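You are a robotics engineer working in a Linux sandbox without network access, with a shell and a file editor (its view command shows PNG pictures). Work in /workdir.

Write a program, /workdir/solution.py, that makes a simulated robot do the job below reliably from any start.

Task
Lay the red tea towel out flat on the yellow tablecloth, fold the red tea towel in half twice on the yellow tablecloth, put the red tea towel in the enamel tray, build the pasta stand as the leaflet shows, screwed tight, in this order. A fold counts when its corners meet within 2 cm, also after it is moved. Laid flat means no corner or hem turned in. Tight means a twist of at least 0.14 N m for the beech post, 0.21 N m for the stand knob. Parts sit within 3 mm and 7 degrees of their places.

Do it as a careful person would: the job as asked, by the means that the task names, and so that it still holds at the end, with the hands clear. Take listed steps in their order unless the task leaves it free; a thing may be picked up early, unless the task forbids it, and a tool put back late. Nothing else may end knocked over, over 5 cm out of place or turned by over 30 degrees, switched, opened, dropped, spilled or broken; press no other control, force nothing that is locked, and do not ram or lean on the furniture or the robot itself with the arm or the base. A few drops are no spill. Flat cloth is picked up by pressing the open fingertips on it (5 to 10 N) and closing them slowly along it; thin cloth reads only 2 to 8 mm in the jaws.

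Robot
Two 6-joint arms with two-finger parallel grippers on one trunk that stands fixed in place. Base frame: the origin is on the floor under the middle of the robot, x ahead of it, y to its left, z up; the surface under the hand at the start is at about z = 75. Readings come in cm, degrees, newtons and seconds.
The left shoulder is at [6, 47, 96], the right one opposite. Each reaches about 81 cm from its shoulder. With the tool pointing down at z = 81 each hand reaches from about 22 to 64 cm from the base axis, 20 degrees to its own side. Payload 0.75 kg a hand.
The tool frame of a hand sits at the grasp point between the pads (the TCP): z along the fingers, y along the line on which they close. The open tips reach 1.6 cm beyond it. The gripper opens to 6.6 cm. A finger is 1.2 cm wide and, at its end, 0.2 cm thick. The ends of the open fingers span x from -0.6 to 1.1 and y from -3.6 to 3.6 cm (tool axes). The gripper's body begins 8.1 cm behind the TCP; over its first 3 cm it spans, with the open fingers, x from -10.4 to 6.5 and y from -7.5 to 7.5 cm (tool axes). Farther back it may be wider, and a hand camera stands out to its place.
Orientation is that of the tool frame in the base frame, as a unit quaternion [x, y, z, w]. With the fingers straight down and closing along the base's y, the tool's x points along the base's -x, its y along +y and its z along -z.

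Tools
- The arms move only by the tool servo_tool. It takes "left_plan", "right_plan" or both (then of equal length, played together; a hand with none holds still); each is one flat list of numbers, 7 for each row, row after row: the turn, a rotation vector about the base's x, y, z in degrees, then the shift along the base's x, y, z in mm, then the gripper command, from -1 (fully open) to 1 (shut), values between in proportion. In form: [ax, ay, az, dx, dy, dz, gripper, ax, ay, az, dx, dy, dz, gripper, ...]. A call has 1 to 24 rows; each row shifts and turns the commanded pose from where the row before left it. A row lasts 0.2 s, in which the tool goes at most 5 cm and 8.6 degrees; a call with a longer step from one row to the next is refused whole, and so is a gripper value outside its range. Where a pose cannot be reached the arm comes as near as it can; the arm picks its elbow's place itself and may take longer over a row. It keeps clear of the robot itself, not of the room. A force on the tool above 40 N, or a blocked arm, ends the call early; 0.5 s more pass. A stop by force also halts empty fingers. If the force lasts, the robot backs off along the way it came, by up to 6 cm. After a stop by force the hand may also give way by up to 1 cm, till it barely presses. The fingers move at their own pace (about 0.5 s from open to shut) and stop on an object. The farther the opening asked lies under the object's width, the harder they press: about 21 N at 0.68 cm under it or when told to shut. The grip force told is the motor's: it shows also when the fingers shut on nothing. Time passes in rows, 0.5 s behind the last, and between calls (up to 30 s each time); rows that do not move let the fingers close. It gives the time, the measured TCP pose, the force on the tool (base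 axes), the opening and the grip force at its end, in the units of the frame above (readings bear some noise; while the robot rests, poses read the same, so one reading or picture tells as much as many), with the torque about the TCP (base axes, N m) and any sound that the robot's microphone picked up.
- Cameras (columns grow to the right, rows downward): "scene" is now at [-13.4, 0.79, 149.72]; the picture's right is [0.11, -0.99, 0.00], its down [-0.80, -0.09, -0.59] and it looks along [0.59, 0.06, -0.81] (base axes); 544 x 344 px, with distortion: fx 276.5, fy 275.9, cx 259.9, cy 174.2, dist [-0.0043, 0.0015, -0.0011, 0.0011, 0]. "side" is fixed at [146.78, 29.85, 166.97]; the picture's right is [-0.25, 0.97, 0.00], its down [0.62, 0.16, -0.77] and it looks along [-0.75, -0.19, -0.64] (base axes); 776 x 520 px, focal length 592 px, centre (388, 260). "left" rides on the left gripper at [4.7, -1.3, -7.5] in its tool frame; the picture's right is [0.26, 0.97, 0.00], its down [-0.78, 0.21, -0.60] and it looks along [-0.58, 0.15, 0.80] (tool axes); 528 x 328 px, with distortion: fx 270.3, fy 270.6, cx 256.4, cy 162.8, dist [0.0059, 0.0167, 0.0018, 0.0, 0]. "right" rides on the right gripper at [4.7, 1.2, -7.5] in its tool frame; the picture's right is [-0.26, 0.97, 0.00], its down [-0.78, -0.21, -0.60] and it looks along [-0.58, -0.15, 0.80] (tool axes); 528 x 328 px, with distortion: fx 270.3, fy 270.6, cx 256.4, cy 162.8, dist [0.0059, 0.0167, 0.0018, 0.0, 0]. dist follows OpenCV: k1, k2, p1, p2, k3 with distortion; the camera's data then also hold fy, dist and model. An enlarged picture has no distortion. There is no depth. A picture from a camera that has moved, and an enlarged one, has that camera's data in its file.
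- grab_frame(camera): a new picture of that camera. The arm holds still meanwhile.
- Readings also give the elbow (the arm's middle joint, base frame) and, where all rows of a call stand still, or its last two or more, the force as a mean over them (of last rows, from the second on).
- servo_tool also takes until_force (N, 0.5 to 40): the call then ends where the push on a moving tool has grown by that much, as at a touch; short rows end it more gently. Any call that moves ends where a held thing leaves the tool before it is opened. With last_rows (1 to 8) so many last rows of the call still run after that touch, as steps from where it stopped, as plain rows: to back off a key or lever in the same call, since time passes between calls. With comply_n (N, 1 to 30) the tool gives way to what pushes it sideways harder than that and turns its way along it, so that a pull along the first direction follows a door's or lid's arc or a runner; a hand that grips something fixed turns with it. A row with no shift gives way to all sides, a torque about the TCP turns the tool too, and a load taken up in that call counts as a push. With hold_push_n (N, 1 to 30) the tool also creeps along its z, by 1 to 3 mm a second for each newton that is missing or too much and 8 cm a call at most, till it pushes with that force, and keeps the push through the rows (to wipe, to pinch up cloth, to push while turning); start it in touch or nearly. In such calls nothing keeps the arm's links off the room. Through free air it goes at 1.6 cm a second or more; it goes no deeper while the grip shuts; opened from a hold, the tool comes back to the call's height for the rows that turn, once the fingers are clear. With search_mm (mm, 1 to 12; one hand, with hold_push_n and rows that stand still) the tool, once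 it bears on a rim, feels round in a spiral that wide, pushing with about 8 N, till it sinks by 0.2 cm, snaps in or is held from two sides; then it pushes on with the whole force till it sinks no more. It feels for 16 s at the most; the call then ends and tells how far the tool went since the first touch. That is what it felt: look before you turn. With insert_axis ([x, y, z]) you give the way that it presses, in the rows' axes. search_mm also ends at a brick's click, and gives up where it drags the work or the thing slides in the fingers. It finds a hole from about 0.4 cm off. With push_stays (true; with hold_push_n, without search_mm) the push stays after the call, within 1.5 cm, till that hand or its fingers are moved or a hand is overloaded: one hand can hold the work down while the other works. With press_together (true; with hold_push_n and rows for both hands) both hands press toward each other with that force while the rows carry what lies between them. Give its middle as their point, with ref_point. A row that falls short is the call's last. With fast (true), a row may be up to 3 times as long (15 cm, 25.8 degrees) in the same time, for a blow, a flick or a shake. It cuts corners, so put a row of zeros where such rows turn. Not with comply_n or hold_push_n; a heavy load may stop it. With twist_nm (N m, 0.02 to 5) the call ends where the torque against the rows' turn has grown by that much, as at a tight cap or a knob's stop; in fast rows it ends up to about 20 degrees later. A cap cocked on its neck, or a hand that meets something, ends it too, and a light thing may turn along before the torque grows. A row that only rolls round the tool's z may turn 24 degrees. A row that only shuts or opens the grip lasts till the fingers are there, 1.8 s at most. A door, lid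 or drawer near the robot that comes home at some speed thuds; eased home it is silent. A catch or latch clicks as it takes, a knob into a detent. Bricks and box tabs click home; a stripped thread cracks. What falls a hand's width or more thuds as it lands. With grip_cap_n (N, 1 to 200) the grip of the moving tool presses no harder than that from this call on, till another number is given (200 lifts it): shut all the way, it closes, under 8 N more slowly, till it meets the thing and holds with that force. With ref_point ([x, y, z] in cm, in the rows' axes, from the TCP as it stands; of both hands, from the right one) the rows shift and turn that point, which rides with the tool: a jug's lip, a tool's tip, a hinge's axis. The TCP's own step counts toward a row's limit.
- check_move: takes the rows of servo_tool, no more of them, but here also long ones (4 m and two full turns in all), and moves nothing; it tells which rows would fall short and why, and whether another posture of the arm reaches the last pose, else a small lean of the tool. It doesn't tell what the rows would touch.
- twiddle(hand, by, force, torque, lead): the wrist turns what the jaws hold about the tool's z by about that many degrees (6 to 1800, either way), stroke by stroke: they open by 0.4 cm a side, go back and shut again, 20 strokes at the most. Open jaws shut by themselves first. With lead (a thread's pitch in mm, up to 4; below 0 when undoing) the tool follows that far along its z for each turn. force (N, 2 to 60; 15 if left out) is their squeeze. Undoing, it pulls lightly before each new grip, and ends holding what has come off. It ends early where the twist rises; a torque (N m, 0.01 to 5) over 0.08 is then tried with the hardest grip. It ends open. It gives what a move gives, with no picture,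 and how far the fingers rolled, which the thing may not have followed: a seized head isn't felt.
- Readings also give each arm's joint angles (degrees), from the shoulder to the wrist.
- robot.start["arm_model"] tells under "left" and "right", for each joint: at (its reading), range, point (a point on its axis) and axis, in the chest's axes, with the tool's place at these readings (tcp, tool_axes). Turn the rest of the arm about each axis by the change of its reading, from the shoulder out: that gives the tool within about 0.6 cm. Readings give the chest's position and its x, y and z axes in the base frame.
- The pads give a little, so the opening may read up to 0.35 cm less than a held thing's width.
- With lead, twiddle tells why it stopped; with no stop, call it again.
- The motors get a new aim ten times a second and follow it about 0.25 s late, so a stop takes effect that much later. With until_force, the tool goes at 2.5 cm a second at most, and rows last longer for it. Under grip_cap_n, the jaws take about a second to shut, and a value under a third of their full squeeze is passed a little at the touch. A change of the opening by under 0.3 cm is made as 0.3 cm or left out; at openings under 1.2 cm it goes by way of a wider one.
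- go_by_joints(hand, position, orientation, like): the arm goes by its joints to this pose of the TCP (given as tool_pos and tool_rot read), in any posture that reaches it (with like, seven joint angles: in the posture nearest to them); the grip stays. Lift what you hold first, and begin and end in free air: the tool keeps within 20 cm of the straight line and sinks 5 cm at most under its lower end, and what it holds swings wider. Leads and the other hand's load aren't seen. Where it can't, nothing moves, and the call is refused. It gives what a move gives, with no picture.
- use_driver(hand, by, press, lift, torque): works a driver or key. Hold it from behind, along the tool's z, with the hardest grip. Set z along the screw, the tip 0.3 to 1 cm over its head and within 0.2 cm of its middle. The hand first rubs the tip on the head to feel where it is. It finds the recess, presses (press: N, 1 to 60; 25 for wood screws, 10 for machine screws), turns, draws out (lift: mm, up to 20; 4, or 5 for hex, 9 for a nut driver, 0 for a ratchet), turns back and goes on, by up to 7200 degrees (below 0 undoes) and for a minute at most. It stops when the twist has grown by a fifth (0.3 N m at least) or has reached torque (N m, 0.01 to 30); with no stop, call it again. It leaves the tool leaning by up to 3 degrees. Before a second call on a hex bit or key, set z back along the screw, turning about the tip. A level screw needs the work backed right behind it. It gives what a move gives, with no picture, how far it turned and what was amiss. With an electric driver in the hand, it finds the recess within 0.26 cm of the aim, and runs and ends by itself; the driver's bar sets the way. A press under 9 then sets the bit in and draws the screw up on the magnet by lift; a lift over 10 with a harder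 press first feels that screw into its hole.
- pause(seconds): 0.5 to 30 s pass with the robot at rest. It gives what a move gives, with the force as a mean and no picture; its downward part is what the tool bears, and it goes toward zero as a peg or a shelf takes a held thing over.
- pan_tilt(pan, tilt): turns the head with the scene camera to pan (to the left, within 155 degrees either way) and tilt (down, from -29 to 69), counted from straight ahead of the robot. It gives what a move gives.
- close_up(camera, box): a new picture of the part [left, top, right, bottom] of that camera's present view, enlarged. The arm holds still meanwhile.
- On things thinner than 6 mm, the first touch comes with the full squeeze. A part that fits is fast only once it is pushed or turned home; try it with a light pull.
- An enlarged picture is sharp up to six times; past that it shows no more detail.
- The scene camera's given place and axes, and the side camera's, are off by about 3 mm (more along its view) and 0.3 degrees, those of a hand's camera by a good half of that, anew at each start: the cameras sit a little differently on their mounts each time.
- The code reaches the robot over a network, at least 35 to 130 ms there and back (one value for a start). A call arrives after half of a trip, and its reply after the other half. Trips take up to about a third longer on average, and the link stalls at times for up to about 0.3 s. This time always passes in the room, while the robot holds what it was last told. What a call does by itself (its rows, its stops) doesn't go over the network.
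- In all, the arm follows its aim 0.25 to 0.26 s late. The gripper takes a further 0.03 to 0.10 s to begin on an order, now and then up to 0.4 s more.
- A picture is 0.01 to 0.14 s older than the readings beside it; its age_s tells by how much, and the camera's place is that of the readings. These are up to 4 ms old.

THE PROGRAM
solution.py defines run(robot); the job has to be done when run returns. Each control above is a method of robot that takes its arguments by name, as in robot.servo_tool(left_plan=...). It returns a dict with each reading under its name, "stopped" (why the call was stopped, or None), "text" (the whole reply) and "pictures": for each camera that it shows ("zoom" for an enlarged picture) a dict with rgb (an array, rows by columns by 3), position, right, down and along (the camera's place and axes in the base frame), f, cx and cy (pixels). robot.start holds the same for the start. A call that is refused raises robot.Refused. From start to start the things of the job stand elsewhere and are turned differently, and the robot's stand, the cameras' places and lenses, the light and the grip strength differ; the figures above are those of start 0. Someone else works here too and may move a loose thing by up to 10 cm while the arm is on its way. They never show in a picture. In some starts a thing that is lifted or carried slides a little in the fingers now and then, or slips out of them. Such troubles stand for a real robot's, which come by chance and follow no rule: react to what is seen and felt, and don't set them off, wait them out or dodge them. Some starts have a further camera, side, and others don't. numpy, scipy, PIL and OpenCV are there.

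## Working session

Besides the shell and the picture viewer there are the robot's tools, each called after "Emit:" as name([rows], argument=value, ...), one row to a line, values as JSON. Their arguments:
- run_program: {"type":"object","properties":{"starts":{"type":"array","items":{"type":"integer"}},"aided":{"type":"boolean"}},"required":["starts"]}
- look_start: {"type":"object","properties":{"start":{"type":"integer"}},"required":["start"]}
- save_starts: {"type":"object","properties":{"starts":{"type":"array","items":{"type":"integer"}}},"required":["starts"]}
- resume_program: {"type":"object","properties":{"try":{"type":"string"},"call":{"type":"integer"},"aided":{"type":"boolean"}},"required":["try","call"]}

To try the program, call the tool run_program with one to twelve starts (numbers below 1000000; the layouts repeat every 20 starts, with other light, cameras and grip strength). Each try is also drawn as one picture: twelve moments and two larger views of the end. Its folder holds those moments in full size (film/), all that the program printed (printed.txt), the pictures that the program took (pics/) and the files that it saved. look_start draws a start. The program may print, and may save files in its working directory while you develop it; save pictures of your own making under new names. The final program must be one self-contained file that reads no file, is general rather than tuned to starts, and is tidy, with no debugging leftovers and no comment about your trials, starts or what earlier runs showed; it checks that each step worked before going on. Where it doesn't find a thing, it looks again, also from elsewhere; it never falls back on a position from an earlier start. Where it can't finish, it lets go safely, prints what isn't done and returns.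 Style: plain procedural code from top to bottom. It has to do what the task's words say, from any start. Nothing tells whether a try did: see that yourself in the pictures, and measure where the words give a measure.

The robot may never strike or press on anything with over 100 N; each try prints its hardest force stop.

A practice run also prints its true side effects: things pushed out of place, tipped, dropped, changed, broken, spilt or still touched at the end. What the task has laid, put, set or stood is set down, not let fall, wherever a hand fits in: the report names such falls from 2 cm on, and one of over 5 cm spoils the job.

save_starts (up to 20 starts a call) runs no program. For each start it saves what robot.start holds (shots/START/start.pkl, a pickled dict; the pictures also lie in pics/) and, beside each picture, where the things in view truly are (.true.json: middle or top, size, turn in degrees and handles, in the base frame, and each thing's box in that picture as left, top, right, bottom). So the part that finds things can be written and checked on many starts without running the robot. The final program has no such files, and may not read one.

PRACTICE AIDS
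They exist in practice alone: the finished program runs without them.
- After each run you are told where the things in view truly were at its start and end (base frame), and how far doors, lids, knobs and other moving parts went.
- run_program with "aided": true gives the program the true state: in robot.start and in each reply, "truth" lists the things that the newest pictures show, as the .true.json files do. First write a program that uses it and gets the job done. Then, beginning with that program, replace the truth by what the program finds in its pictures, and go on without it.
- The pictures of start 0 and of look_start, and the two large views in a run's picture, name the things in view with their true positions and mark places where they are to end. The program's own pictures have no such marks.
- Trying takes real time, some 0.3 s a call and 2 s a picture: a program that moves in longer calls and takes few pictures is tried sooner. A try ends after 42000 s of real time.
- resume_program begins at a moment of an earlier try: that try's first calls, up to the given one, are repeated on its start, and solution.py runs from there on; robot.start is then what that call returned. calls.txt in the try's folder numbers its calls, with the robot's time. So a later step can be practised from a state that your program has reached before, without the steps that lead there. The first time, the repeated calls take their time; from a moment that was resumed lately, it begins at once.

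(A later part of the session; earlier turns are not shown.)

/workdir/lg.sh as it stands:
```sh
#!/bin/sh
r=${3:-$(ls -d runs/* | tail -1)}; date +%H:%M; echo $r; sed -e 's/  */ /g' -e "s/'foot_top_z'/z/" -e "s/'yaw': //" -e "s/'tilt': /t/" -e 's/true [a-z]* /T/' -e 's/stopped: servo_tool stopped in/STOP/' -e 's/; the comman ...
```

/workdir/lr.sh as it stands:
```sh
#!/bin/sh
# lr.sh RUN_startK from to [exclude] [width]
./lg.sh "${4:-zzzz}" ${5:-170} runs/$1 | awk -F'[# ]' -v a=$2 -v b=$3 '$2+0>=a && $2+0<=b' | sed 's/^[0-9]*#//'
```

```bash
cd /workdir && ./lr.sh 169_start415 60 200 | cut -c1-200 | head -90
```

```text
60 seen 25.3 17.4 75.1 | 60.3 22.2 75.1 | 56.4 36.1 75.1 | 25.3 30.9 75.1 | open 0.51 top 78.6 seen (25.5 16.6) (62.2 19.9) (57.3 34.9) (25.4 33.1)
60 flat? [1.2 12.23 6.08 11.51] [0.36 0.19 0.44 0.36] 0.5
61 seen 25.3 17.4 75.1 | 60.3 22.2 75.1 | 56.4 36.1 75.1 | 25.3 30.9 75.1 | open 0.51 top 78.6 seen (25.5 16.6) (62.6 19.9) (57.3 34.9) (25.4 33.1)
63 vacated 0.0
65 bear left [27.5 18.7 75.] t-0.10 o0.0 F[-1.3 1.6 2.3] right [25.3 -13.2 90.7] t0.42 o6.6 F[-2.2 -4.6 -0.2]
66 stroked left [28.4 15.4 75.] t-0.22 o0.0 F[-2.7 6.6 6.7] right [25.3 -13.2 90.7] t0.42 o6.6 F[-3.1 -5.1 -0.2]
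69 seen 25.9 14.2 75.1 | 60.3 22.4 75.1 | 56.4 36.1 75.1 | 25.3 30.9 75.1 | open 0.56 top 78.6 seen (26.5 13.3) (62.6 20.0) (57.3 34.9) (25.3 33.1)
71 vacated 0.0
74 bear left [27.4 31.3 75.1] t-0.03 o6.58 F[0.1 0.9 10.] right [28.8 15.6 75.5] t-1.61 o6.6 F[0.2 -2. 4.4]
75 bear left [27.5 31.3 75.] t-0.55 o6.55 F[0.6 0.4 13.4] right [28.8 15.7 75.4] t-0.89 o6.6 F[-4.2 -9.8 8.5]
75 pressed left [27.5 31.3 75.] t-0.55 o6.55 F[0.6 0.4 13.4] right [28.8 15.7 75.4] t-0.89 o6.6 F[-4.2 -9.8 8.5]
76 bear left [29.9 31.5 75.1] t-0.64 o1.1 F[-6.4 1.7 12.5] right [30.9 16.4 75.5] t-0.49 o1.07 F[-7.8 -9.4 9.3]
77 bear left [30. 31.6 75.2] t-0.38 o0.55 F[-1.7 0.3 4.9] right [31.2 16.3 75.5] t-0.36 o0.3 F[-1. 1.7 4.6]
78 bear left [30.3 31.6 75.2] t-0.83 o1.0 F[-0.5 0.8 8.1] right [31.3 16.2 75.5] t-0.36 o0.3 F[0.8 5.1 4.]
79 bear left [30.4 31.6 75.1] t-0.97 o0.8 F[0.6 1.3 9.4] right [31.3 16.2 75.5] t-0.36 o0.3 F[0.6 4.9 4.3]
79 pinched left [30.4 31.6 75.1] t-0.97 o0.8 F[0.6 1.3 9.4] right [31.3 16.2 75.5] t-0.36 o0.3 F[0.6 4.9 4.3]
81 exact? left [23.5 31.6 81.2] t-0.35 o0.4 F[3.9 -2.7 -3.9] right [24.3 16.4 81.1] t-8.24 o0.3 F[0.6 -1.5 -4.1]
81 exact? left [23.5 31.6 81.2] t-0.35 o0.4 F[3.9 -2.7 -3.9] right [24.3 16.4 81.1] t-8.24 o0.3 F[0.6 -1.5 -4.1]
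83 spread left [26.8 29.3 112.4] t-0.02 o0.4 F[3.4 -3. 3.5] right [26.8 15.3 113.1] t-14.35 o0.3 F[0.9 -1.3 -4.3]
84 spread left [26.6 30.3 112.4] t-0.04 o0.4 F[3.7 -2.7 3.9] right [26.8 15.3 113.1] t-14.35 o0.3 F[0.6 -0.1 -3.9]
85 spread left [26.7 31.5 112.5] t-0.04 o0.4 F[2.4 -3.1 1.5] right [26.8 15.3 113.1] t-14.33 o0.3 F[0. -1. -2.8]
86 spread left [26.7 32.3 112.4] t0.10 o0.4 F[3.4 -3.7 2.6] right [26.8 15.3 113.1] t-14.32 o0.3 F[0. -0.9 -3.9]
87 spread left [26.7 33.3 112.5] t0.08 o0.4 F[4. -3. 2.3] right [26.8 15.3 113.1] t-14.32 o0.3 F[0. -0.5 -3.7]
88 spread left [26.7 34.1 112.5] t0.25 o0.4 F[3.8 -6.2 3.] right [26.6 15.4 113.1] t-14.32 o0.3 F[0.2 2.1 -3.5]
90 hang left [25.2 32.5 112.4] t0.02 o0.4 F[3.4 -5.8 2.4] right [26.2 13.9 112.5] t-15.70 o0.3 F[3.2 14.6 5.1]
90 hang 25.7 13.1 112.9 | 24.5 14.2 80.8 | 29.0 39.0 83.2 | 23.5 34.0 113.0 | open 0.1 top 115.1 
94 seen 21.3 14.2 73.7 | 54.6 13.8 75.1 | 52.1 41.4 75.1 | 21.8 35.0 70.9 | open 0.85 top 78.1 seen (22.2 12.8) (54.4 13.0) (51.9 40.5) (22.3 35.8)
96 vacated 0.0
99 bear left [52.1 26.4 75.5] t-0.16 o0.0 F[5.2 -2.5 -1.2] right [25.5 -12.5 92.3] t-0.28 o5.05 F[3. 5.5 -0.5]
100 stroked left [63.3 26.1 75.2] t-0.38 o0.0 F[-11.1 2.8 5.9] right [25.5 -12.5 92.3] t-0.28 o5.05 F[2.7 5.6 0.]
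103 seen 29.5 14.3 75.9 | 63.0 13.6 75.1 | 61.2 41.2 75.1 | 25.2 37.9 75.2 | open 0.95 top 78.2 seen (28.4 13.1) (62.9 12.6) (60.9 40.4) (26.5 36.3)
103 flat? [3.52 0.16 3.33 4.76] [0.38 0.2 0.22 0.32] 0.88
103 AGAIN the towel does not lie flat
104 seen 29.5 14.3 75.9 | 63.0 13.6 75.1 | 61.2 41.2 75.1 | 25.2 37.9 75.2 | open 0.95 top 78.2 seen (28.5 13.1) (62.9 12.6) (61.0 40.4) (26.5 36.3)
104 flat? [3.55 0.2 3.28 4.74] [0.34 0.19 0.18 0.3] 0.88
105 seen 29.5 14.3 75.9 | 63.0 13.6 75.1 | 61.2 41.2 75.1 | 25.2 37.9 75.2 | open 0.95 top 78.2 seen (28.5 13.1) (62.9 12.6) (60.9 40.4) (26.4 36.4)
107 vacated 0.0
109 bear left [28.8 32.3 74.8] t-0.70 o6.55 F[0.4 0.2 6.3] right [30.5 15.2 75.4] t-0.88 o6.6 F[-3.5 -8. 4.8]
110 bear left [28.8 32.3 74.8] t-0.68 o6.58 F[1.1 -0.2 8.] right [30.5 15.3 75.4] t-0.89 o6.6 F[-3.9 -9.5 8.]
110 pressed left [28.8 32.3 74.8] t-0.68 o6.58 F[1.1 -0.2 8.] right [30.5 15.3 75.4] t-0.89 o6.6 F[-3.9 -9.5 8.]
111 bear left [31.2 32.5 74.9] t-0.50 o1.1 F[-8. 0.5 11.5] right [32.7 16.2 75.5] t-0.59 o1.15 F[-5.9 -6.1 10.2]
112 bear left [31.3 32.7 74.9] t-0.29 o0.25 F[-2.5 0. 5.5] right [32.8 15.9 75.5] t-0.17 o0.6 F[-1.5 1.5 6.6]
112 pinched left [31.3 32.7 74.9] t-0.29 o0.25 F[-2.5 0. 5.5] right [32.8 15.9 75.5] t-0.17 o0.6 F[-1.5 1.5 6.6]
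114 exact? left [24.5 32.5 81.1] t-0.19 o0.25 F[4. -2.2 -3.6] right [26.1 16.2 81.5] t-9.34 o0.53 F[0.1 -1.8 -2.9]
115 exact? left [24.5 32.5 81.1] t-0.18 o0.25 F[5.2 -2.1 -3.6] right [25.7 15.8 80.7] t-9.08 o0.53 F[4.5 12.4 -1.5]
117 spread left [26.5 31.3 112.6] t-0.05 o0.25 F[2.8 -4. 2.8] right [26.8 15.1 112.6] t-13.76 o0.53 F[-0.3 -1. -4.1]
118 spread left [26.4 32.3 112.6] t-0.12 o0.25 F[2.6 -2.7 3.1] right [26.8 15.1 112.6] t-13.76 o0.53 F[-0.5 -0.9 -3.7]
119 spread left [26.4 33.1 112.5] t-0.01 o0.25 F[2.5 -6.1 2.] right [26.7 15.1 112.6] t-13.80 o0.53 F[-0.2 -0.9 -4.2]
120 spread left [26.4 33.8 112.5] t0.26 o0.25 F[3.2 -8.8 2.8] right [26.4 15.3 112.6] t-13.78 o0.53 F[-0.3 4.3 -3.7]
122 hang left [25.7 32. 112.2] t0.75 o0.25 F[-2.6 0.9 -4.6] right [26.5 13.8 112.6] t-15.70 o0.53 F[3.4 13.4 4.5]
122 hang 26.0 12.1 112.3 | 27.0 10.7 81.5 | 25.3 37.0 80.5 | 22.3 35.5 112.7 | open 0.08 top 114.4 
126 seen 21.3 12.8 73.2 | 54.0 13.1 75.1 | 52.6 41.0 75.1 | 20.6 38.9 68.1 | open 0.89 top 75.5 seen (22.2 12.2) (53.7 12.2) (52.4 40.1) (21.9 38.3)
128 vacated 0.0
130 bear left [51.9 25.9 75.] t0.05 o0.0 F[-6. 3.2 4.6] right [26. -13. 92.5] t-0.52 o5.03 F[2.6 4.8 -0.6]
131 stroked left [62.7 25.3 75.1] t-0.19 o0.0 F[-11. 2.7 5.8] right [26. -13. 92.5] t-0.52 o5.03 F[2.3 3.9 -0.7]
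132 stroked left [62.8 26. 75.2] t-0.22 o0.0 F[10.8 -5. 1.5] right [26. -13. 92.5] t-0.52 o5.03 F[3.3 4.9 -1.3]
135 seen 30.9 13.2 75.5 | 64.5 12.6 75.1 | 63.8 40.2 75.1 | 26.1 39.5 75.1 | open 1.0 top 76.9 seen (29.5 12.7) (64.5 11.6) (63.5 39.4) (27.7 38.9)
138 bear left [31.3 14.3 75.] t-0.01 o0.0 F[-2.7 3.6 3.3] right [26. -13. 92.5] t-0.52 o5.03 F[2.1 5.3 -0.8]
138 pat left [31.3 14.3 75.] t-0.01 o0.0 F[-2.7 3.6 3.3] right [26. -13. 92.5] t-0.52 o5.03 F[2.1 5.3 -0.8]
140 bear left [30.9 13.1 75.] t0.07 o0.0 F[-2.2 3.5 2.8] right [26. -13. 92.5] t-0.51 o5.03 F[2.3 4.6 -0.7]
140 pat left [30.9 13.1 75.] t0.07 o0.0 F[-2.2 3.5 2.8] right [26. -13. 92.5] t-0.51 o5.03 F[2.3 4.6 -0.7]
143 seen 30.7 12.9 75.6 | 64.5 12.6 75.1 | 63.8 40.2 75.1 | 26.1 39.5 75.1 | open 1.0 top 76.8 seen (30.2 12.4) (64.4 11.6) (63.5 39.4) (27.6 38.9)
143 flat? [3.75 0.16 2.05 1.37] [0.17 0.19 0.1 0.32] 0.93
143 flat? [3.75 0.16 2.05 1.37] [0.17 0.19 0.1 0.32] 0.93
143 checkpoint flat
144 seen 30.7 12.9 75.6 | 64.5 12.6 75.1 | 63.8 40.2 75.1 | 26.1 39.5 75.1 | open 1.0 top 76.8 seen (30.1 12.6) (64.4 11.6) (63.5 39.4) (27.4 38.9)
144 sides [34.32 27.82 36.02 26.52]
145 seen 30.7 12.9 75.6 | 64.5 12.6 75.1 | 63.8 40.2 75.1 | 26.1 39.5 75.1 | open 1.0 top 76.8 seen (30.2 12.4) (64.4 11.6) (63.5 39.4) (27.6 38.8)
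145 out 1.81 [38.57 11.8 75.] 0.41 74.31
145 slide -7.81 0.7 34.78 25.61 25.95 29.7
147 vacated 0.0
149 bear left [34.8 25.3 75.1] t-0.07 o0.0 F[-2.6 2.5 2.2] right [26. -13. 92.5] t-0.51 o5.03 F[2.6 4.8 -0.9]
150 stroked left [27.3 28.7 74.9] t-0.25 o0.0 F[5.8 -4.1 8.8] right [26. -13. 92.5] t-0.51 o5.03 F[1.8 4.5 -1.5]
151 stroked left [26.2 29.3 74.9] t0.01 o0.0 F[5. -2.5 1.5] right [26. -13. 92.5] t-0.51 o5.03 F[2.2 4.3 -0.9]
154 seen 21.6 17.4 73.5 | 54.1 12.6 75.1 | 57.1 40.1 75.1 | 20.2 44.5 73.3 | open 0.96 top 75.7 seen (22.1 16.5) (53.9 11.9) (56.7 39.5) (21.8 43.8)
154 out -5.84 [39.46 11.8 75.] 0.48 66.1
154 slide -0.16 7.23 40.46 27.69 25.78 27.31
156 vacated 0.0
158 bear left [40.3 27.6 74.9] t-0.04 o0.0 F[1. 0.1 3.7] right [26. -13. 92.5] t-0.51 o5.03 F[2.5 4.7 -1.]
159 stroked left [26.8 26.6 74.9] t-0.16 o0.0 F[6. -2.3 8.] right [26. -13. 92.5] t-0.51 o5.03 F[2.7 5.2 -1.]
160 stroked left [26. 26.8 74.9] t-0.64 o0.0 F[4.7 -3.7 0.3] right [26. -13. 92.5] t-0.51 o5.03 F[2.2 4.5 -1.2]
163 seen 21.2 16.4 59.3 | 39.8 11.9 75.1 | 42.6 39.5 75.1 | 21.1 43.2 57.8 | open 0.58 top 75.5 seen (22.6 12.5) (39.6 11.3) (42.3 38.8) (22.1 40.7)
163 out -5.59 [39.44 11.8 75.] 0.48 56.89
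163 planned [40.13 12.87 42.52 35.23]
165 vacated 0.0
166 edge off right -0.01 98
167 edge off left -0.21 106
170 bear left [41. 35.2 74.9] t0.15 o5.97 F[-2.4 1.7 11.5] right [38.5 13. 75.5] t0.63 o6.03 F[-5.3 -8.6 6.2]
170 pressed left [41. 35.2 74.9] t0.15 o5.97 F[-2.4 1.7 11.5] right [38.5 13. 75.5] t0.63 o6.03 F[-5.3 -8.6 6.2]
171 bear left [38.7 35.4 74.9] t-0.11 o0.25 F[7.3 -0.8 9.6] right [37. 13.4 75.5] t-0.13 o0.23 F[4.3 2.3 8.7]
```

```bash
cd /workdir && sed -n 1,330p src/towel.py
```

```text
# ---------------------------------------------------------------- handling the towel

FINGERTIP = vec(0.35, 0, TIP)
INSET = 1.6  # how far from its ends an edge is held
BITE = {1: 4.7, 2: 4.5}
LEAD = {1: 0.0, 2: 0.4}
SPARE = {1: vec(0.3, 1.15), 2: vec(0.15, 0.15)}
ASKEW = -6
DIAGONAL = 36.5  # the angle between the towel's length and its diagonal
PINNED = 5.2  # how far from its corners the folded towel is pressed to slide it
PASSES = 3  # how often the towel's steps are begun at the most
SQUEEZE = 10  # N; a harder grip snags the cloth


def fingertips(hand, point, height, yaw, tilt=None):
    """The tool pose with the fingertips at that height over point, closing across yaw; the fingers lean only as far as the reach asks.

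    With a tilt, the hand is tipped away from the robot by that, or by as much as keeps it clear of the robot.
    """
    point = at_height(point, TABLE + height)
    out = bearing(point - shoulder(hand))
    toward = out + wrap(yaw - out, 180) * (height < 1 or tilt is not None)
    least = 3 * max(height - 38, 0) - 3 * max(21 - apart(point, shoulder(hand)), 0) * (1 < height < 15 and tilt is None)
    tipped = LEVEL if tilt is None else rot((0, np.clip(6 * (26.3 - point[0]), tilt, 32), 0))
    for lean in range(32 if hand == "right" and height < 1 else int(least), 84, 2):
        R = tipped @ rot(lean * heading(toward - 90)) @ tool(yaw)
        if norm(point - R @ (FINGERTIP + 20 * UP) - shoulder(hand)) < REACH - np.clip(1.7 - height / 12, 1, 1.5):
            break
    return point - R @ FINGERTIP, R


def tips(hand):
    p, R = pose(hand)
    return p + R @ FINGERTIP


def yaw_of(hand):
    return bearing(pose(hand)[1][:, 1]) - 90


def on_table(x, y):
    """A place on the tablecloth, counted from the table's edge and from the board with the stand's parts."""
    return vec(S["edge"] + x, S["board"] + y, TABLE)


def approach(goals, opening):
    """Brings the hands to a little above their poses, and makes sure that the towel still lies as last seen."""
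    travel({hand: (p - 0.7 * at_height(R[:, 2], 0) + 4 * UP, R) for hand, (p, R) in goals.items()}, TABLE + 8, opening=opening)
    need(not vacated(S["towel"]), "the towel has been moved")


def descend(goals):
    """Lowers the fingertips to their poses 0.7 cm over the towel; leaning fingers slide forward as they press, and stay back by that."""
    reach({hand: (p - 0.7 * at_height(R[:, 2], 0), R) for hand, (p, R) in goals.items()}, 0.4, 2.0)


def hover(goals):
    approach(goals, 0)
    descend(goals)


def bear(plans, push, **options):
    """Plays rows, {hand: rows}, while the fingertips keep up a push on the cloth."""
    stopped = call("servo_tool", **{hand + "_plan": rows for hand, rows in plans.items()}, hold_push_n=push, insert_axis=[0, 0, -1], **options)["stopped"]
    hs('bear')
    for hand in plans:
        pushed(hand, -UP)
    return not stopped


def press(slopes, push):
    """Presses the open fingertips on the cloth, and turns each hand till its closing line has its slope, {hand: degrees}."""
    for k in range(4):
        lines = {hand: pose(hand)[1][:, 1] for hand in slopes}
        turns = {hand: turn_onto(y, unit(at_height(y, 0)) + np.radians(slopes[hand]) * UP) for hand, y in lines.items()}
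        if k and all(norm(rotvec(turns[hand])) < 0.4 and S["force"][hand][2] > 0.7 * push for hand in slopes):
            break
        bear({hand: row((ORIGIN, LEVEL), (ORIGIN, turn), S["grip"][hand], 8 / max(norm(rotvec(turn)), 8)) + still([S["grip"][hand]] * (2 if k else 4))
              for hand, turn in turns.items()}, push, push_stays=True)


def close_along(drifts, push, gentle, lead):
    """Shuts the pressed fingers slowly, if gentle with less force; each hand goes along by its drift for each cm that they shut."""
    for _ in range(3):
        start = max(S["opening"][hand] for hand in drifts)
        openings = [start, *np.arange(start - 0.55, 1.2, -0.55), 0]
        plans = {hand: [row((ORIGIN, LEVEL), ((a - max(b, 0.6) + 2 * lead * (a == start)) * drift, LEVEL), max(b, 1.25 * gentle))
                        for a, b in zip(openings, openings[1:])] for hand, drift in drifts.items()}
        if bear({hand: sum(rows, []) + [0.0] * 6 + rows[-1][6:] for hand, rows in plans.items()}, push):
            break
    if gentle:
        bear({hand: still([0] * 3) for hand in drifts}, 1.5, grip_cap_n=SQUEEZE)
    S["grip"].update(dict.fromkeys(drifts, 0))


def unjam(hands, most=0.45, tries=2):
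    """Cloth that stands crosswise keeps the jaws from gripping; it falls in line when they open a little and shut again."""
    for _ in range(tries):
        jammed = [hand for hand in hands if S["opening"][hand] > most + angle(pose(hand)[1][:, 2], -UP) / 120]
        if jammed:
            bear({hand: still([2.2, 0]) for hand in jammed}, 5)


def step_aside(hand, inward):
    """While a hem stays crosswise in the jaws, the hand tips its inner finger off the cloth and takes hold nearer the other hand; returns by how much."""
    by, steps = 1.2 * unit(at_height(both_tips().mean(0) - tips(hand), 0)), 0
    while S["opening"][hand] > 0.97 and steps < 3:
        p, R, steps = tips(hand), pose(hand)[1], steps + 1
        tipped = rot(14 * np.cross(inward, UP)) @ R
        bear({hand: still([2.2])}, 3, push_stays=True)
        path = [leaning(hand, at, axes, bearing(by), 0.8, FINGERTIP) for at, axes in ((p + 0.25 * UP, tipped), (p + 0.25 * UP + by, tipped), (p + by, R))]
        follow(lines({hand: path}, 0.6, 2.5), {hand: 2.2}, hold_push_n=3, insert_axis=[0, 0, -1], push_stays=True)
        bear({hand: still([2.2, 0])}, 5)
        S["grip"][hand] = 0
        log('STEPPED', hand, S["opening"][hand])
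    return 0.7 * steps


def closing_along(way, point, hand):
    """The yaw at which a hand's jaws close along a way at that point."""
    return bearing(way) + (90 if angle(way, heading(bearing(point - shoulder(hand)) - 60)) < 130 else -90)


def edge_off(hand, point, inward):
    """How much farther inward than point the hand's own camera shows the towel's edge."""
    shown = places(np.argwhere(table_map(look(hand))["towel"])) - point
    along = (shown @ inward)[(abs(shown @ np.cross(UP, inward)) < 0.8) & (abs(shown @ inward) < 2.5)]
    off = np.percentile(along, 3) - 0.15 if len(along) > 25 else 0.0
    log('edge off', hand, off, len(along))
    return off * (abs(off) < 1.6)


def gather(edges, layers=1, gentle=True, bite=5.4, lead=0.0, exact=False):
    """Takes the cloth by its edge, {hand: (point, the way inward)}: one finger pins it that far in, and the other sweeps the edge up to that."""
    goals, slopes, gap = {}, {}, min(OPEN - bite, 1.3)
    for hand, (point, inward) in edges.items():
        goals[hand] = fingertips(hand, point + (bite - gap) / 2 * inward, 0.7, closing_along(inward, point, max(edges)))
        slopes[hand] = max(0.8 * layers - 0.3, 0) * np.sign(goals[hand][1][:, 1] @ inward)
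    approach(goals, bite + gap)
    descend({hand: (p + (exact and edge_off(hand, *edges[hand])) * edges[hand][1], R) for hand, (p, R) in goals.items()})
    press(slopes, 7)
    hs("pressed"); peek(layers == 2)
    close_along({hand: inward / 2 for hand, (_, inward) in edges.items()}, 7, gentle, lead)
    if min(S["opening"][hand] for hand in edges) < 0.15:
        let_go(*edges)
        raise Failed("a hand did not get hold of the towel")


def rub(points, yaw, tilt=None):
    """Takes the pressed fingertips to their points, {hand: point}."""
    goals = {hand: fingertips(hand, point, 0.7, yaw, tilt) for hand, point in points.items()}
    follow(lines({hand: [(p + (tips(hand)[2] - TABLE - 0.7) * UP, R)] for hand, (p, R) in goals.items()}, 0.9),
           rest=0, hold_push_n=4, insert_axis=[0, 0, -1], push_stays=True)
    for hand in points:
        pushed(hand, -UP)


def stroke(path, turn=0.0, within=0.7):
    """The left hand presses its shut fingertips on the towel and slides it along the path, turning with it."""
    yaws = bearing(path[0] - shoulder("left")) + turn * np.linspace(-0.5, 0.5, len(path))
    hover({"left": fingertips("left", path[0], 0.7, yaws[0])})
    bear({"left": still([0] * 5)}, 4, push_stays=True)
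    for point, yaw in [*zip(path[1:], yaws[1:]), (path[-1], yaws[-1])]:
        if apart(point, tips("left")) > within:
            rub({"left": point}, yaw)
            hs('stroked')
    rise(["left"], TABLE + 5, rest=0)


def let_go(*hands, width=5.0):
    S["grip"].update(dict.fromkeys(hands, width))
    call("servo_tool", **{hand + "_plan": still([width]) for hand in hands}, grip_cap_n=200)


def aside(*hands):
    """Takes hands just out of the scene camera's view of the towel."""
    spots = dict(left=(vec(25, 13, -3), tool(25)), right=(vec(20, 35, -3), tool(70)))
    goals = {hand: (shoulder(hand) + p, R) for hand, (p, R) in spots.items() if hand in hands and norm(shoulder(hand) + p - pose(hand)[0]) > 3}
    if goals:
        travel(goals, TABLE + 9, 4.7)


def let_down():
    """Sets down on the table what the hands may still hold of the towel, and takes them aside."""
    heights = {hand: tips(hand)[2] - TABLE for hand in HANDS if S["grip"][hand] == 0 and S["opening"][hand] > 0.08}
    if max(heights.values(), default=0) > 4.5:
        aside(*(hand for hand in HANDS if hand not in heights))
        by = (on_table(8, 11) - tips(max(heights))) * (max(heights.values()) > 12)
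        carry({hand: [fingertips(hand, tips(hand) + by, h, yaw_of(hand)) for h in (height, 3)] for hand, height in heights.items()}, 3)
    if heights:
        let_go(*heights)
    aside(*HANDS)


def see_table():
    return look("scene", box_corners((20, 68), (4, 62), (TABLE,)))


def vacated(outline):
    """Whether bare tablecloth now shows within the outline of a thing."""
    bare = table_map(see_table(), outline[0, 2])["bare"]
    within = cv2.erode(filled(cells(outline), bare).astype(np.uint8), disc(0.6))
    log('vacated', within[bare].sum() * CELL ** 2)
    return within[bare].sum() * CELL ** 2 > 12


def towel_in(pic):
    """The towel's outline, its corners counter-clockwise from the near right one, and how much is missing of their tips."""
    m = table_map(pic)
    outline = S["towel"] = places(largest(m["towel"]))
    need(len(outline) > 100, "the towel is not to be seen")
    corners = places(four_corners(cells(outline)))
    corners, cut = sharp_corners(outline, np.roll(corners, -np.argmin(corners[:, 0] + corners[:, 1]), 0))
    tw('seen', corners)
    return dict(map=m, outline=outline, corners=corners, cut=cut)


def see_towel():
    let_down()
    return towel_in(see_table())


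def see_tray():
    let_down()
    tray = tray_in(see_table())
    if not tray:
        park()
        tray = tray_in(look("scene", box_corners((20, 75), (25, 76), (TABLE,))))
    log('tray', tray)
    need(tray, "the tray is not to be seen")
    return tray


def area_in(outline):
    return cv2.contourArea(outline[:, :2].astype(np.float32))


def same_place(tray, other, within):
    return apart(tray[0], other[0]) < within and abs(wrap(tray[1] - other[1], 180)) < 5 * within


def move_tray(goal):
    """Slides the tray by its wall to the goal, turning it where it is farthest from the board, and notes where it first stood."""
    tray = see_tray()
    if not same_place(tray, goal, 2):
        middle, yaw = min(tray, goal, key=lambda at: at[0][1])
        clear = vec(middle[0], 0.3 * middle[1] + 0.7 * max(tray[0][1], goal[0][1]), TABLE), yaw
        steps = zip(*([*np.linspace(a, b, 5), *np.linspace(b, c, 5)[1:]] for a, b, c in zip(tray, clear, goal)))
        (p, R), *path = [(at_height(middle + heading(yaw + 90) * TRAY[1] / 2, TABLE + RIM + 0.3), tool(yaw)) for middle, yaw in steps]
        travel({"left": (p + 4 * UP, R)}, TABLE + 10, opening=3.4)
        need(not vacated(rectangle(tray[0] + RIM * UP, tray[1], TRAY)), "the tray has been moved")
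        reach({"left": (p, R)}, step=1.5)
        S.setdefault("home", tray)
        grip("left", 0)
        carry({"left": path}, 1.2)
        let_go("left", width=3)
        need(same_place(see_tray(), goal, 2), "the tray did not come along")


def both(steps, step=2.5, exact=False, tilt=None, **options):
    """Both hands carry the towel; each step gives the places of the right and the left fingertips."""
    paths = {hand: [fingertips(hand, pair[k], pair[k][2] - TABLE, bearing(pair[1] - pair[0]) + S["twist"][hand], tilt) for pair in steps]
             for k, hand in enumerate(("right", "left"))}
    need(carry(paths, step, within=2.5, **options), "the towel slipped from a hand")
    for _ in range(2 * exact):
        hs('  exact?')
        paths = {hand: path[-1:] for hand, path in paths.items() if norm(pose(hand)[0] - path[-1][0]) > 0.4}
        need(not paths or carry(paths, 1.0, within=2.5), "the towel slipped from a hand")


def both_tips():
    return np.array([tips("right"), tips("left")])


def raised(pair, x, height):
    """Two places on the table, moved ahead by x and lifted to height; either may differ between the two."""
    return np.c_[pair[:, 0] + x, pair[:, 1], np.zeros(2) + TABLE + height]


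def take_edge(towel, inset):
    """Both hands gather the near edge and lift it; the left end may be rolled in, and is taken that far from its side."""
    corners = towel["corners"]
    v = unit(corners[3] - corners[0])
    u = np.cross(v, UP)
    ahead, beside = (towel["outline"] - corners[0]) @ u, (towel["outline"] - corners[0]) @ v
    right = corners[0] + (INSET + beside[(abs(ahead - 5.4) < 1) & (beside < 4)].max(initial=0)) * v
    gather(dict(right=(right, u), left=(corners[3] - inset * v, u)))
    unjam(HANDS)
    step_aside("right", u)
    hs('pinched')
    S["twist"] = {hand: wrap(yaw_of(hand) - bearing(tips("left") - tips("right"))) for hand in HANDS}
    held, back = both_tips(), min(both_tips()[:, 0].min() - S["edge"] - 0.5, 7)
    both([raised(held, -0.5, 1.5)], 1.2, rest=0)
    both([raised(held, -back / 2, 4.5), raised(held, -back, 6)], 1.2, True)


def level_pair(x, y, span):
    return np.array([on_table(x, y), on_table(x, y + span)])


def spread(most):
    """Moves the left hand away from the right one till both feel the pull of the edge between them; returns the span at which it is just taut."""
    way, felt, pull = unit(at_height(tips("left") - tips("right"), 0)), [], np.zeros(2)
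    while apart(tips("left"), tips("right")) < most and (pull < (2, 1.2)).any():
        need(not shift("left", 1.0 * way)["stopped"] and min(S["opening"].values()) > 0.08, "the towel slipped from a hand")
        felt.append(vec(S["force"]["right"] @ way, -S["force"]["left"] @ way))
        pull = felt[-1] - np.median(felt[:-1] or felt, 0)
        hs('spread')
    return apart(tips("left"), tips("right")) - max(pull.min(), 0) / 8 + 0.1


# ---------------------------------------------------------------- laying flat and folding

FLING = ((10, 0.8, 37.5), (20, 1.6, 37.5), (25, 2, 37.2), (25, 2, 34.5), (22, 2, 27), (18, 2, 20), (13, 2, 14), (9, 2, 9), (5, 1.5, 5.5), (1.5, 1.5, 4), (-2, 1.5, 3.8))
TURN = ((27.4, 28), (33.5, 25.3), (37.3, 21), (37.5, 16))


def is_flat(towel, leeway=0.0):
    """Whether the towel lies along the table at its full size, with no more than a little of a corner or hem missing."""
    short, shown = np.tile(TOWEL, 2) - sides_of(towel["corners"]), area_in(towel["outline"]) / np.prod(TOWEL)
    log('flat?', short, towel["cut"], shown)
    short[::2] -= np.clip(70 * (shown - 0.905), 0, 1.7)  # the far corners are seen less surely than the area
    return lies_along(towel) and max(towel["cut"].max() - 1.3, short.max() - 2.2) < leeway and shown > 0.9


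def lies_along(towel):
    """Whether the towel lies at about its full length, with a short edge toward the robot."""
    corners = towel["corners"]
```

```bash
cd /workdir && sed -n 330,566p src/towel.py; cat tmp/fl2.py
```

```text
    corners = towel["corners"]
    return (sides_of(corners) > (29.5, 0, 25, 11)).all() and abs(bearing(corners[1] - corners[0])) < 45


def tip_of(towel, way):
    """The point of the towel that lies farthest that way, and the way inward from it."""
    outline = towel["outline"]
    tip = outline[np.argmax(outline @ way)]
    return tip, unit(outline[abs(np.linalg.norm(outline - tip, axis=1) - 5) < 1].mean(0) - tip)


def draw_out(by):
    """Lifts the towel by what the left hand holds and lays it down trailing, that far off its usual place; returns the tip that hung lowest."""
    held, yaw, start = tips("left"), yaw_of("left"), on_table(-1, 1) + by
    up = [(held, 3, yaw), (0.8 * held + 0.2 * start, 25, yaw), (0.4 * held + 0.6 * start, 46, 90), (start, 46, 90)]
    for way in (up, [(start + run * heading(24), 46 - 0.9 * run, 100) for run in (23, 47)]):
        need(carry({"left": [fingertips("left", *at) for at in way]}, rest=4), "the towel slipped from the hand")
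    hs('rope'); tw('rope')
    return tip_of(towel_in(see_table()), heading(205))


def take_diagonal(towel):
    """Gets two opposite corners out of a heap, or by its top layer out of a packet: what hangs lowest is a corner, and from a corner the opposite one."""
    (tip, inward), by, goal = tip_of(towel, heading(145)), ORIGIN, on_table(4, 2.5)
    S["by top"] = area_in(towel["outline"]) < 0.35 * np.prod(TOWEL) and not S.get("by top")
    if S["by top"]:
        gather(dict(left=(tip + 4 * inward, inward)), 0, bite=3.2)
    else:
        gather(dict(left=(tip, inward)), bite=4.2)
    for k in range(6):
        tip, inward = draw_out(by)
        log('ROPE', apart(tip, tips("left")), tip - goal)
        if apart(tip, tips("left")) < 35 + 4 * (S["opening"]["left"] > 0.45):
            gather(dict(left=tip_of(see_towel(), heading(205 + 25 * (-1) ** k))), bite=3.6)
            by = ORIGIN
        elif apart(tip, goal) > 3:
            by = by + goal - tip
        else:
            return gather(dict(right=(tip, heading(np.clip(bearing(inward), -10, 12)))))
    raise Failed("no corner of the towel came free")


def take_corners(towel):
    """Draws the towel up over the table's edge by its diagonal, which lays out its other corners, and takes the one next to the right hand's."""
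    take_diagonal(towel)
    hs('pinched')
    S["twist"] = dict.fromkeys(HANDS, 0)
    ways = dict(right=((tips("right"), 4), (on_table(6, 4), 26), (on_table(4.5, 2.5), 31)), left=((on_table(41, 14), 8), (on_table(36, 20), 26), (on_table(24, 34), 31)))
    need(carry({hand: [fingertips(hand, *at, 95) for at in way] for hand, way in ways.items()}), "the towel slipped from a hand")
    both([raised(level_pair(4.5, 2.5, 39), 0, 31)], rest=5)
    sv('diag')
    both([raised(level_pair(4.5, 2.5, span), x, height) for span, x, height in ((39, -6.5, 31), (39, -6.5, 21), (39, 0, 13), (39, 9, 9), (33, 17, 6))], 1.8)
    let_go("left")
    aside("left")
    gather(dict(left=tip_of(towel_in(see_table()), heading(215))), bite=3.6)
    hs('pinched')
    need(carry({"left": [fingertips("left", tips("left") + vec(4, 3, 0), 8, 100)]}), "the towel slipped from the hand")


def fling_out():
    """Hangs the towel by the edge that the hands hold and swings it out onto the tablecloth, so that this edge falls over the table's."""
    pair = level_pair(3.7, 3, min(apart(*both_tips()) - 0.5, 19))
    both([raised(pair, 8, 14), raised(pair, 8, 28), raised(pair, 0, 37.5)], 3.5)
    pair[1] = pair[0] + vec(-1, spread(TOWEL[1] - 3.5), 0)
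    both([raised(pair, 0, 37.5)], 1.5)
    call("pause", seconds=1.0)
    hs('hang'); tw('hang', None, 0)
    both([raised(pair + vec(0, y, 0), x, height) for x, y, height in FLING], 14.5, fast=True)
    let_go(*HANDS)
    attempt(draw_up, TOWEL[0])


def draw_on(corners, by):
    """Draws the towel away from the robot by the middle of its far edge."""
    start = corners[1:3].mean(0) - 1.5 * np.cross(unit(corners[2] - corners[1]), UP)
    stroke([start, start + np.clip(by, 2, 12) * heading(0)])


def draw_up(length):
    """Draws the towel's near edge up over the table's edge, which turns out hems and corners."""
    corners = see_towel()["corners"]
    draw_on(corners, S["edge"] + 2.5 + length * unit(corners[2] - corners[1])[1] - corners[1:3, 0].min())


def inside_corner(corners, k):
    return corners[k] + 2 * (unit(corners[k - 1] - corners[k]) + unit(corners[k - 3] - corners[k]))


def bring_near():
    """Slides the towel till both hands can take its near edge, and returns what is seen of it then."""
    goal = on_table(3.2, 2.6)
    for _ in range(5):
        towel = see_towel()
        corners = towel["corners"]
        if corners[::3, 0].min() < goal[0] - 1.9:
            draw_on(corners, goal[0] + 1 - corners[::3, 0].min())
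        elif apart(corners[0], shoulder("right")) > apart(goal, shoulder("right")) + 1.5 or corners[0, 1] < goal[1] - 1.6:
            leading = 3 * (bearing(goal - corners[0]) % 360 < 150)
            stroke(inside_corner(corners, leading) + np.array([ORIGIN, goal - corners[0]]), -np.clip(bearing(corners[1] - corners[0]), -35, 35))
        else:
            return towel
    raise Failed("the towel is not where both hands reach it")


def lay_flat(leeway):
    """Shakes the towel out by its near edge; if that is not free, or four such shakes have not helped, by two corners."""
    towel = see_towel()
    if not is_flat(towel, leeway):
        S["shakes"] = (S.get("shakes", 0) + 1) % 5 * lies_along(towel)
        if S["shakes"]:
            towel = bring_near()
            hem = TOWEL[1] - sides_of(towel["corners"])[3]  # a hem that lies turned under falls out only if the hand takes hold beside it
            take_edge(towel, 4.2 if 3.6 < hem < 6.5 or S["shakes"] == 3 and hem > 2 else 2.2)
        else:
            take_corners(towel)
        fling_out()
        towel = see_towel()
        if not lies_along(towel) and (towel["corners"][2] - towel["corners"][1])[1] > TOWEL[1] - 3:  # a corner that lies folded far in falls out over the edge
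            push_out(TOWEL[0])
            draw_up(TOWEL[0] - 9)
            draw_up(TOWEL[0])
            towel = see_towel()
        for k in np.flatnonzero((abs(towel["cut"] - 1.4) < 0.6) & lies_along(towel)):
            pat(towel["corners"][k], unit(inside_corner(towel["corners"], k) - towel["corners"][k]))
            towel = see_towel()
        need(is_flat(towel, leeway), "the towel does not lie flat")
    S["shakes"], S["stripes"] = 0, {fold: stripes_along(towel, fold) for fold in (1, 2)}
    S["lay flat"] = S.get("lay flat") or is_flat(towel)
    checkpoint('flat')


def slide(corners, goal, turn):
    """Strokes the towel till its far right corner is at goal; the fingers press where that also turns it by about that much."""
    middle, best = corners.mean(0), (np.inf, None)
    inner = np.array([inside_corner(corners, k) for k in range(4)])
    for start in np.linspace(np.linspace(inner[0], inner[1], 17), np.linspace(inner[3], inner[2], 17), 25).reshape(-1, 3):
        end, arm = goal + rot(turn * UP) @ (start - corners[1]), start - middle
        off = np.radians(wrap(bearing(end - start) - bearing(arm)))
        turned = off - 2 * np.arctan(np.tan(off / 2) * np.exp(-norm(end - start) * norm(arm) / (norm(arm) ** 2 + (0.29 * apart(*corners[::2])) ** 2)))
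        ahead = ((corners - start) @ unit(end - start)).max()
        cost = abs(np.degrees(turned) - turn) + 0.7 * max(ahead - 12, 0) + 0.05 * ahead + max(apart(start, shoulder("left")) - 55, 0)
        if end[0] > S["edge"] + 2.2 and cost < best[0]:
            best = cost, [start, end]
    log("slide", turn, best[0], *np.ravel(best[1] or [])[[0, 1, 3, 4]])
    need(best[1], "the towel cannot be slid into place")
    stroke(best[1], np.clip(turn, -35, 35))


def push_out(length):
    """Slides the towel out over the table's edge, a little askew, till the right hand reaches its far edge; returns what is seen of it then."""
    for k in range(8):
        towel = see_towel()
        corners = towel["corners"]
        yaw = bearing(corners[2] - corners[1]) - 90
        centre = shoulder("right") + 2.3 * heading(yaw) + 11 * heading(yaw + 90)
        goal = on_table(0, 0.9)
        goal[0] = min(centre[0] + np.sqrt(max((REACH - 2.3) ** 2 - (goal[1] - centre[1]) ** 2, 0)), S["edge"] + 0.7 * length)
        lying = (goal[0] - S["edge"] + (corners[2, 0] - corners[1, 0]) / 2) / heading(yaw)[0]
        log('out', yaw, goal, lying / length, apart(corners[1], centre))
        if abs(yaw + 3) > 9 or corners[1, 0] > goal[0] + (17 if lying > (0.465 - 0.008 * k) * length else 5):
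            slide(corners, on_table(np.clip(corners[1, 0] - S["edge"] - 11, 0.78 * length, length + 2), 0.9), ASKEW - yaw)
        elif corners[1, 0] > goal[0] + 5:
            slide(corners, goal - vec(0.3, 0.3, 0), np.clip(ASKEW - yaw, -4, 0))
        elif apart(corners[1], centre) > REACH - 1.3 or corners[1, 1] < S["board"] - 0.7:
            stroke(inside_corner(corners, 1) + np.outer((0, apart(goal, corners[1]) + 0.5), unit(goal - corners[1])))
        else:
            return towel
    raise Failed("the towel is not where both hands reach it")


def sides_at(towel, back):
    """Where the towel's right and left side are, that far from its far edge."""
    corners, outline = towel["corners"], towel["outline"]
    v = unit(corners[2] - corners[1])
    across = outline[abs((outline - corners[1]) @ np.cross(UP, v) - back) < 1]
    right = (across - corners[1:3].mean(0)) @ v < 0
    need(right.any() and not right.all(), "the towel's sides are not to be seen")
    return np.array([across[right].mean(0), across[~right].mean(0)])


def take_far_edge(towel, length, layers):
    """Both hands gather the far edge at its ends and draw the near end up onto the table by it.

    Returns the span between the hands, and how far from the towel's side the left one holds it.
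    """
    corners = towel["corners"]
    v = unit(corners[2] - corners[1])
    inward = np.cross(UP, v)
    pair = corners[1] + np.outer((sides_at(towel, 3) - corners[1]) @ v + vec(INSET, -2 * INSET), v)
    pair = np.array([edge_at(towel["outline"], point, inward) - 0.1 * inward for point in pair])
    log('planned', pair[:, :2].ravel())
    gather(dict(right=(pair[0], inward), left=(pair[1], inward)), layers, False, BITE[layers], LEAD[layers], exact=True)
    hs('shut'); peek(layers == 2)
    unjam(*((HANDS,) if layers == 1 else (["left"], 0.95, 1)))
    span, moved = min(apart(*pair), (tips("left") - tips("right")) @ v + 0.3), 0
    if layers == 2:
        moved = step_aside("left", inward)
        follow(lines({hand: [(pose(hand)[0] + 0.5 * UP, pose(hand)[1])] for hand in HANDS}, 0.13))
        hs('bear'); peek(True)
    hs('pinched'); tw('pinched'); log('lean', angle(pose('right')[1][:, 2], -UP))
    S["twist"] = dict.fromkeys(HANDS, 0)
    pair = level_pair(0, INSET + 1.2, span - moved)
    both([raised(both_tips(), 0.5, 1.5), raised(both_tips(), 2, 5), raised(pair, 0.85 * length - 1.8, 0.2 * length + 5.4)], 1.2, True)
    both([raised(pair, length / 2 + 6, 0.32 * length)], 1.2)
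    S['span'] = span; checkpoint('drawn%d' % layers)
    return span - moved, 2 * INSET + moved


def near_corners():
    """The corners of the end that trails from the hands."""
    outline = towel_in(see_table())["outline"]
    return np.array([outline[outline @ way < (outline @ way).min() + 0.15].mean(0) - 0.2 * way for way in (heading(40), heading(-45))])


def lower_half(pair):
    """How far the towel's near edge and its crease lie ahead of two places, or None."""
    m, v = table_map(see_table()), unit(pair[1] - pair[0])
    u, beside = np.cross(v, UP), np.arange(-2, apart(*pair) + 3, 0.3)
    found = []
    for ahead, beyond in ((np.arange(4, -7, -0.1), ~m["towel"]), (np.arange(8, 25, 0.1), m["bare"])):
        grid = cells(pair[0] + beside[:, None, None] * v + ahead[:, None] * u)[..., ::-1]
        towel, beyond = (sample(mask.astype(np.float32), grid) > 0.5 for mask in (m["towel"], beyond))
        rows, steps = np.nonzero(towel[:, :-18] & towel[:, 10:-8] & ~towel[:, 11:-7] & beyond[:, 14:-4] & beyond[:, 18:])
        if len(rows) < 12:
            return None
        line = least_squares(lambda c: np.polyval(c, beside[rows]) - ahead[steps + 10], (0, 0), loss="soft_l1", f_scale=0.2).x
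        found.append(np.polyval(line, (0, apart(*pair))))
    return found


def swing(pair, length, radii, tilt, inward):
    """Carries the held edge down an arc about the middle of the towel, whose near edge is at pair; the left hand keeps that far inward."""
    v = unit(pair[1] - pair[0])
    arc = [(length / 2 - radii * heading(a)[0], np.maximum((radii - 0.8) * heading(a)[1], 1.6)) for a in (85, 62, 40, 20, 0)]
    both([raised(pair + np.outer(along, np.cross(v, UP)) - np.outer((0, inward), v), 0, height) for along, height in arc], 1.2, True, tilt)


import re,glob,sys,numpy as np
rows=[]
for f in sorted(glob.glob('/workdir/runs/16[457]_start*/log.txt')):
    L=open(f).read().split('\n'); last=None
    for i,l in enumerate(L):
        if 'flat?' in l:
            s=[x for x in L[:i] if '] seen' in x][-1]
            if 'open' not in s: continue
            key=s.split('] ',1)[1].split('open')[0]
            if key==last: continue
            last=key
            t=np.array([[float(v) for v in p.split()[-3:]] for p in key.split('|')[:4]])
            op=float(re.search(r'open ([\d.]+)',s)[1]); top=float(re.search(r'top ([\d.]+)',s)[1])
            v=[float(x) for x in re.findall(r'-?[\d.]+(?:e-?\d+)?',l.split('flat?')[1])]
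            sh,cut,ar=np.array(v[:4]),np.array(v[4:8]),v[8]
            ts=np.sort(np.linalg.norm(np.roll(t,-1,0)-t,axis=1))
            ok=max(cut.max()-1.3,sh.max()-2.2)<0 and ar>.9
            if ar>.8: rows.append((op,f.split('/')[3],re.search(r'#(\d+)',l)[1],ok,sh,cut,ar,top,ts,t[:,2].max()))
np.set_printoptions(precision=1,suppress=True,floatmode='fixed')
for r in sorted(rows,key=lambda r:-r[0]):
    if not r[3]: print(*r)
print(sum(r[3] for r in rows),'accepted', np.percentile([r[4] for r in rows if r[3]],(10,50,90),axis=0), np.percentile([r[6] for r in rows if r[3]],(10,50,90))*100)
```

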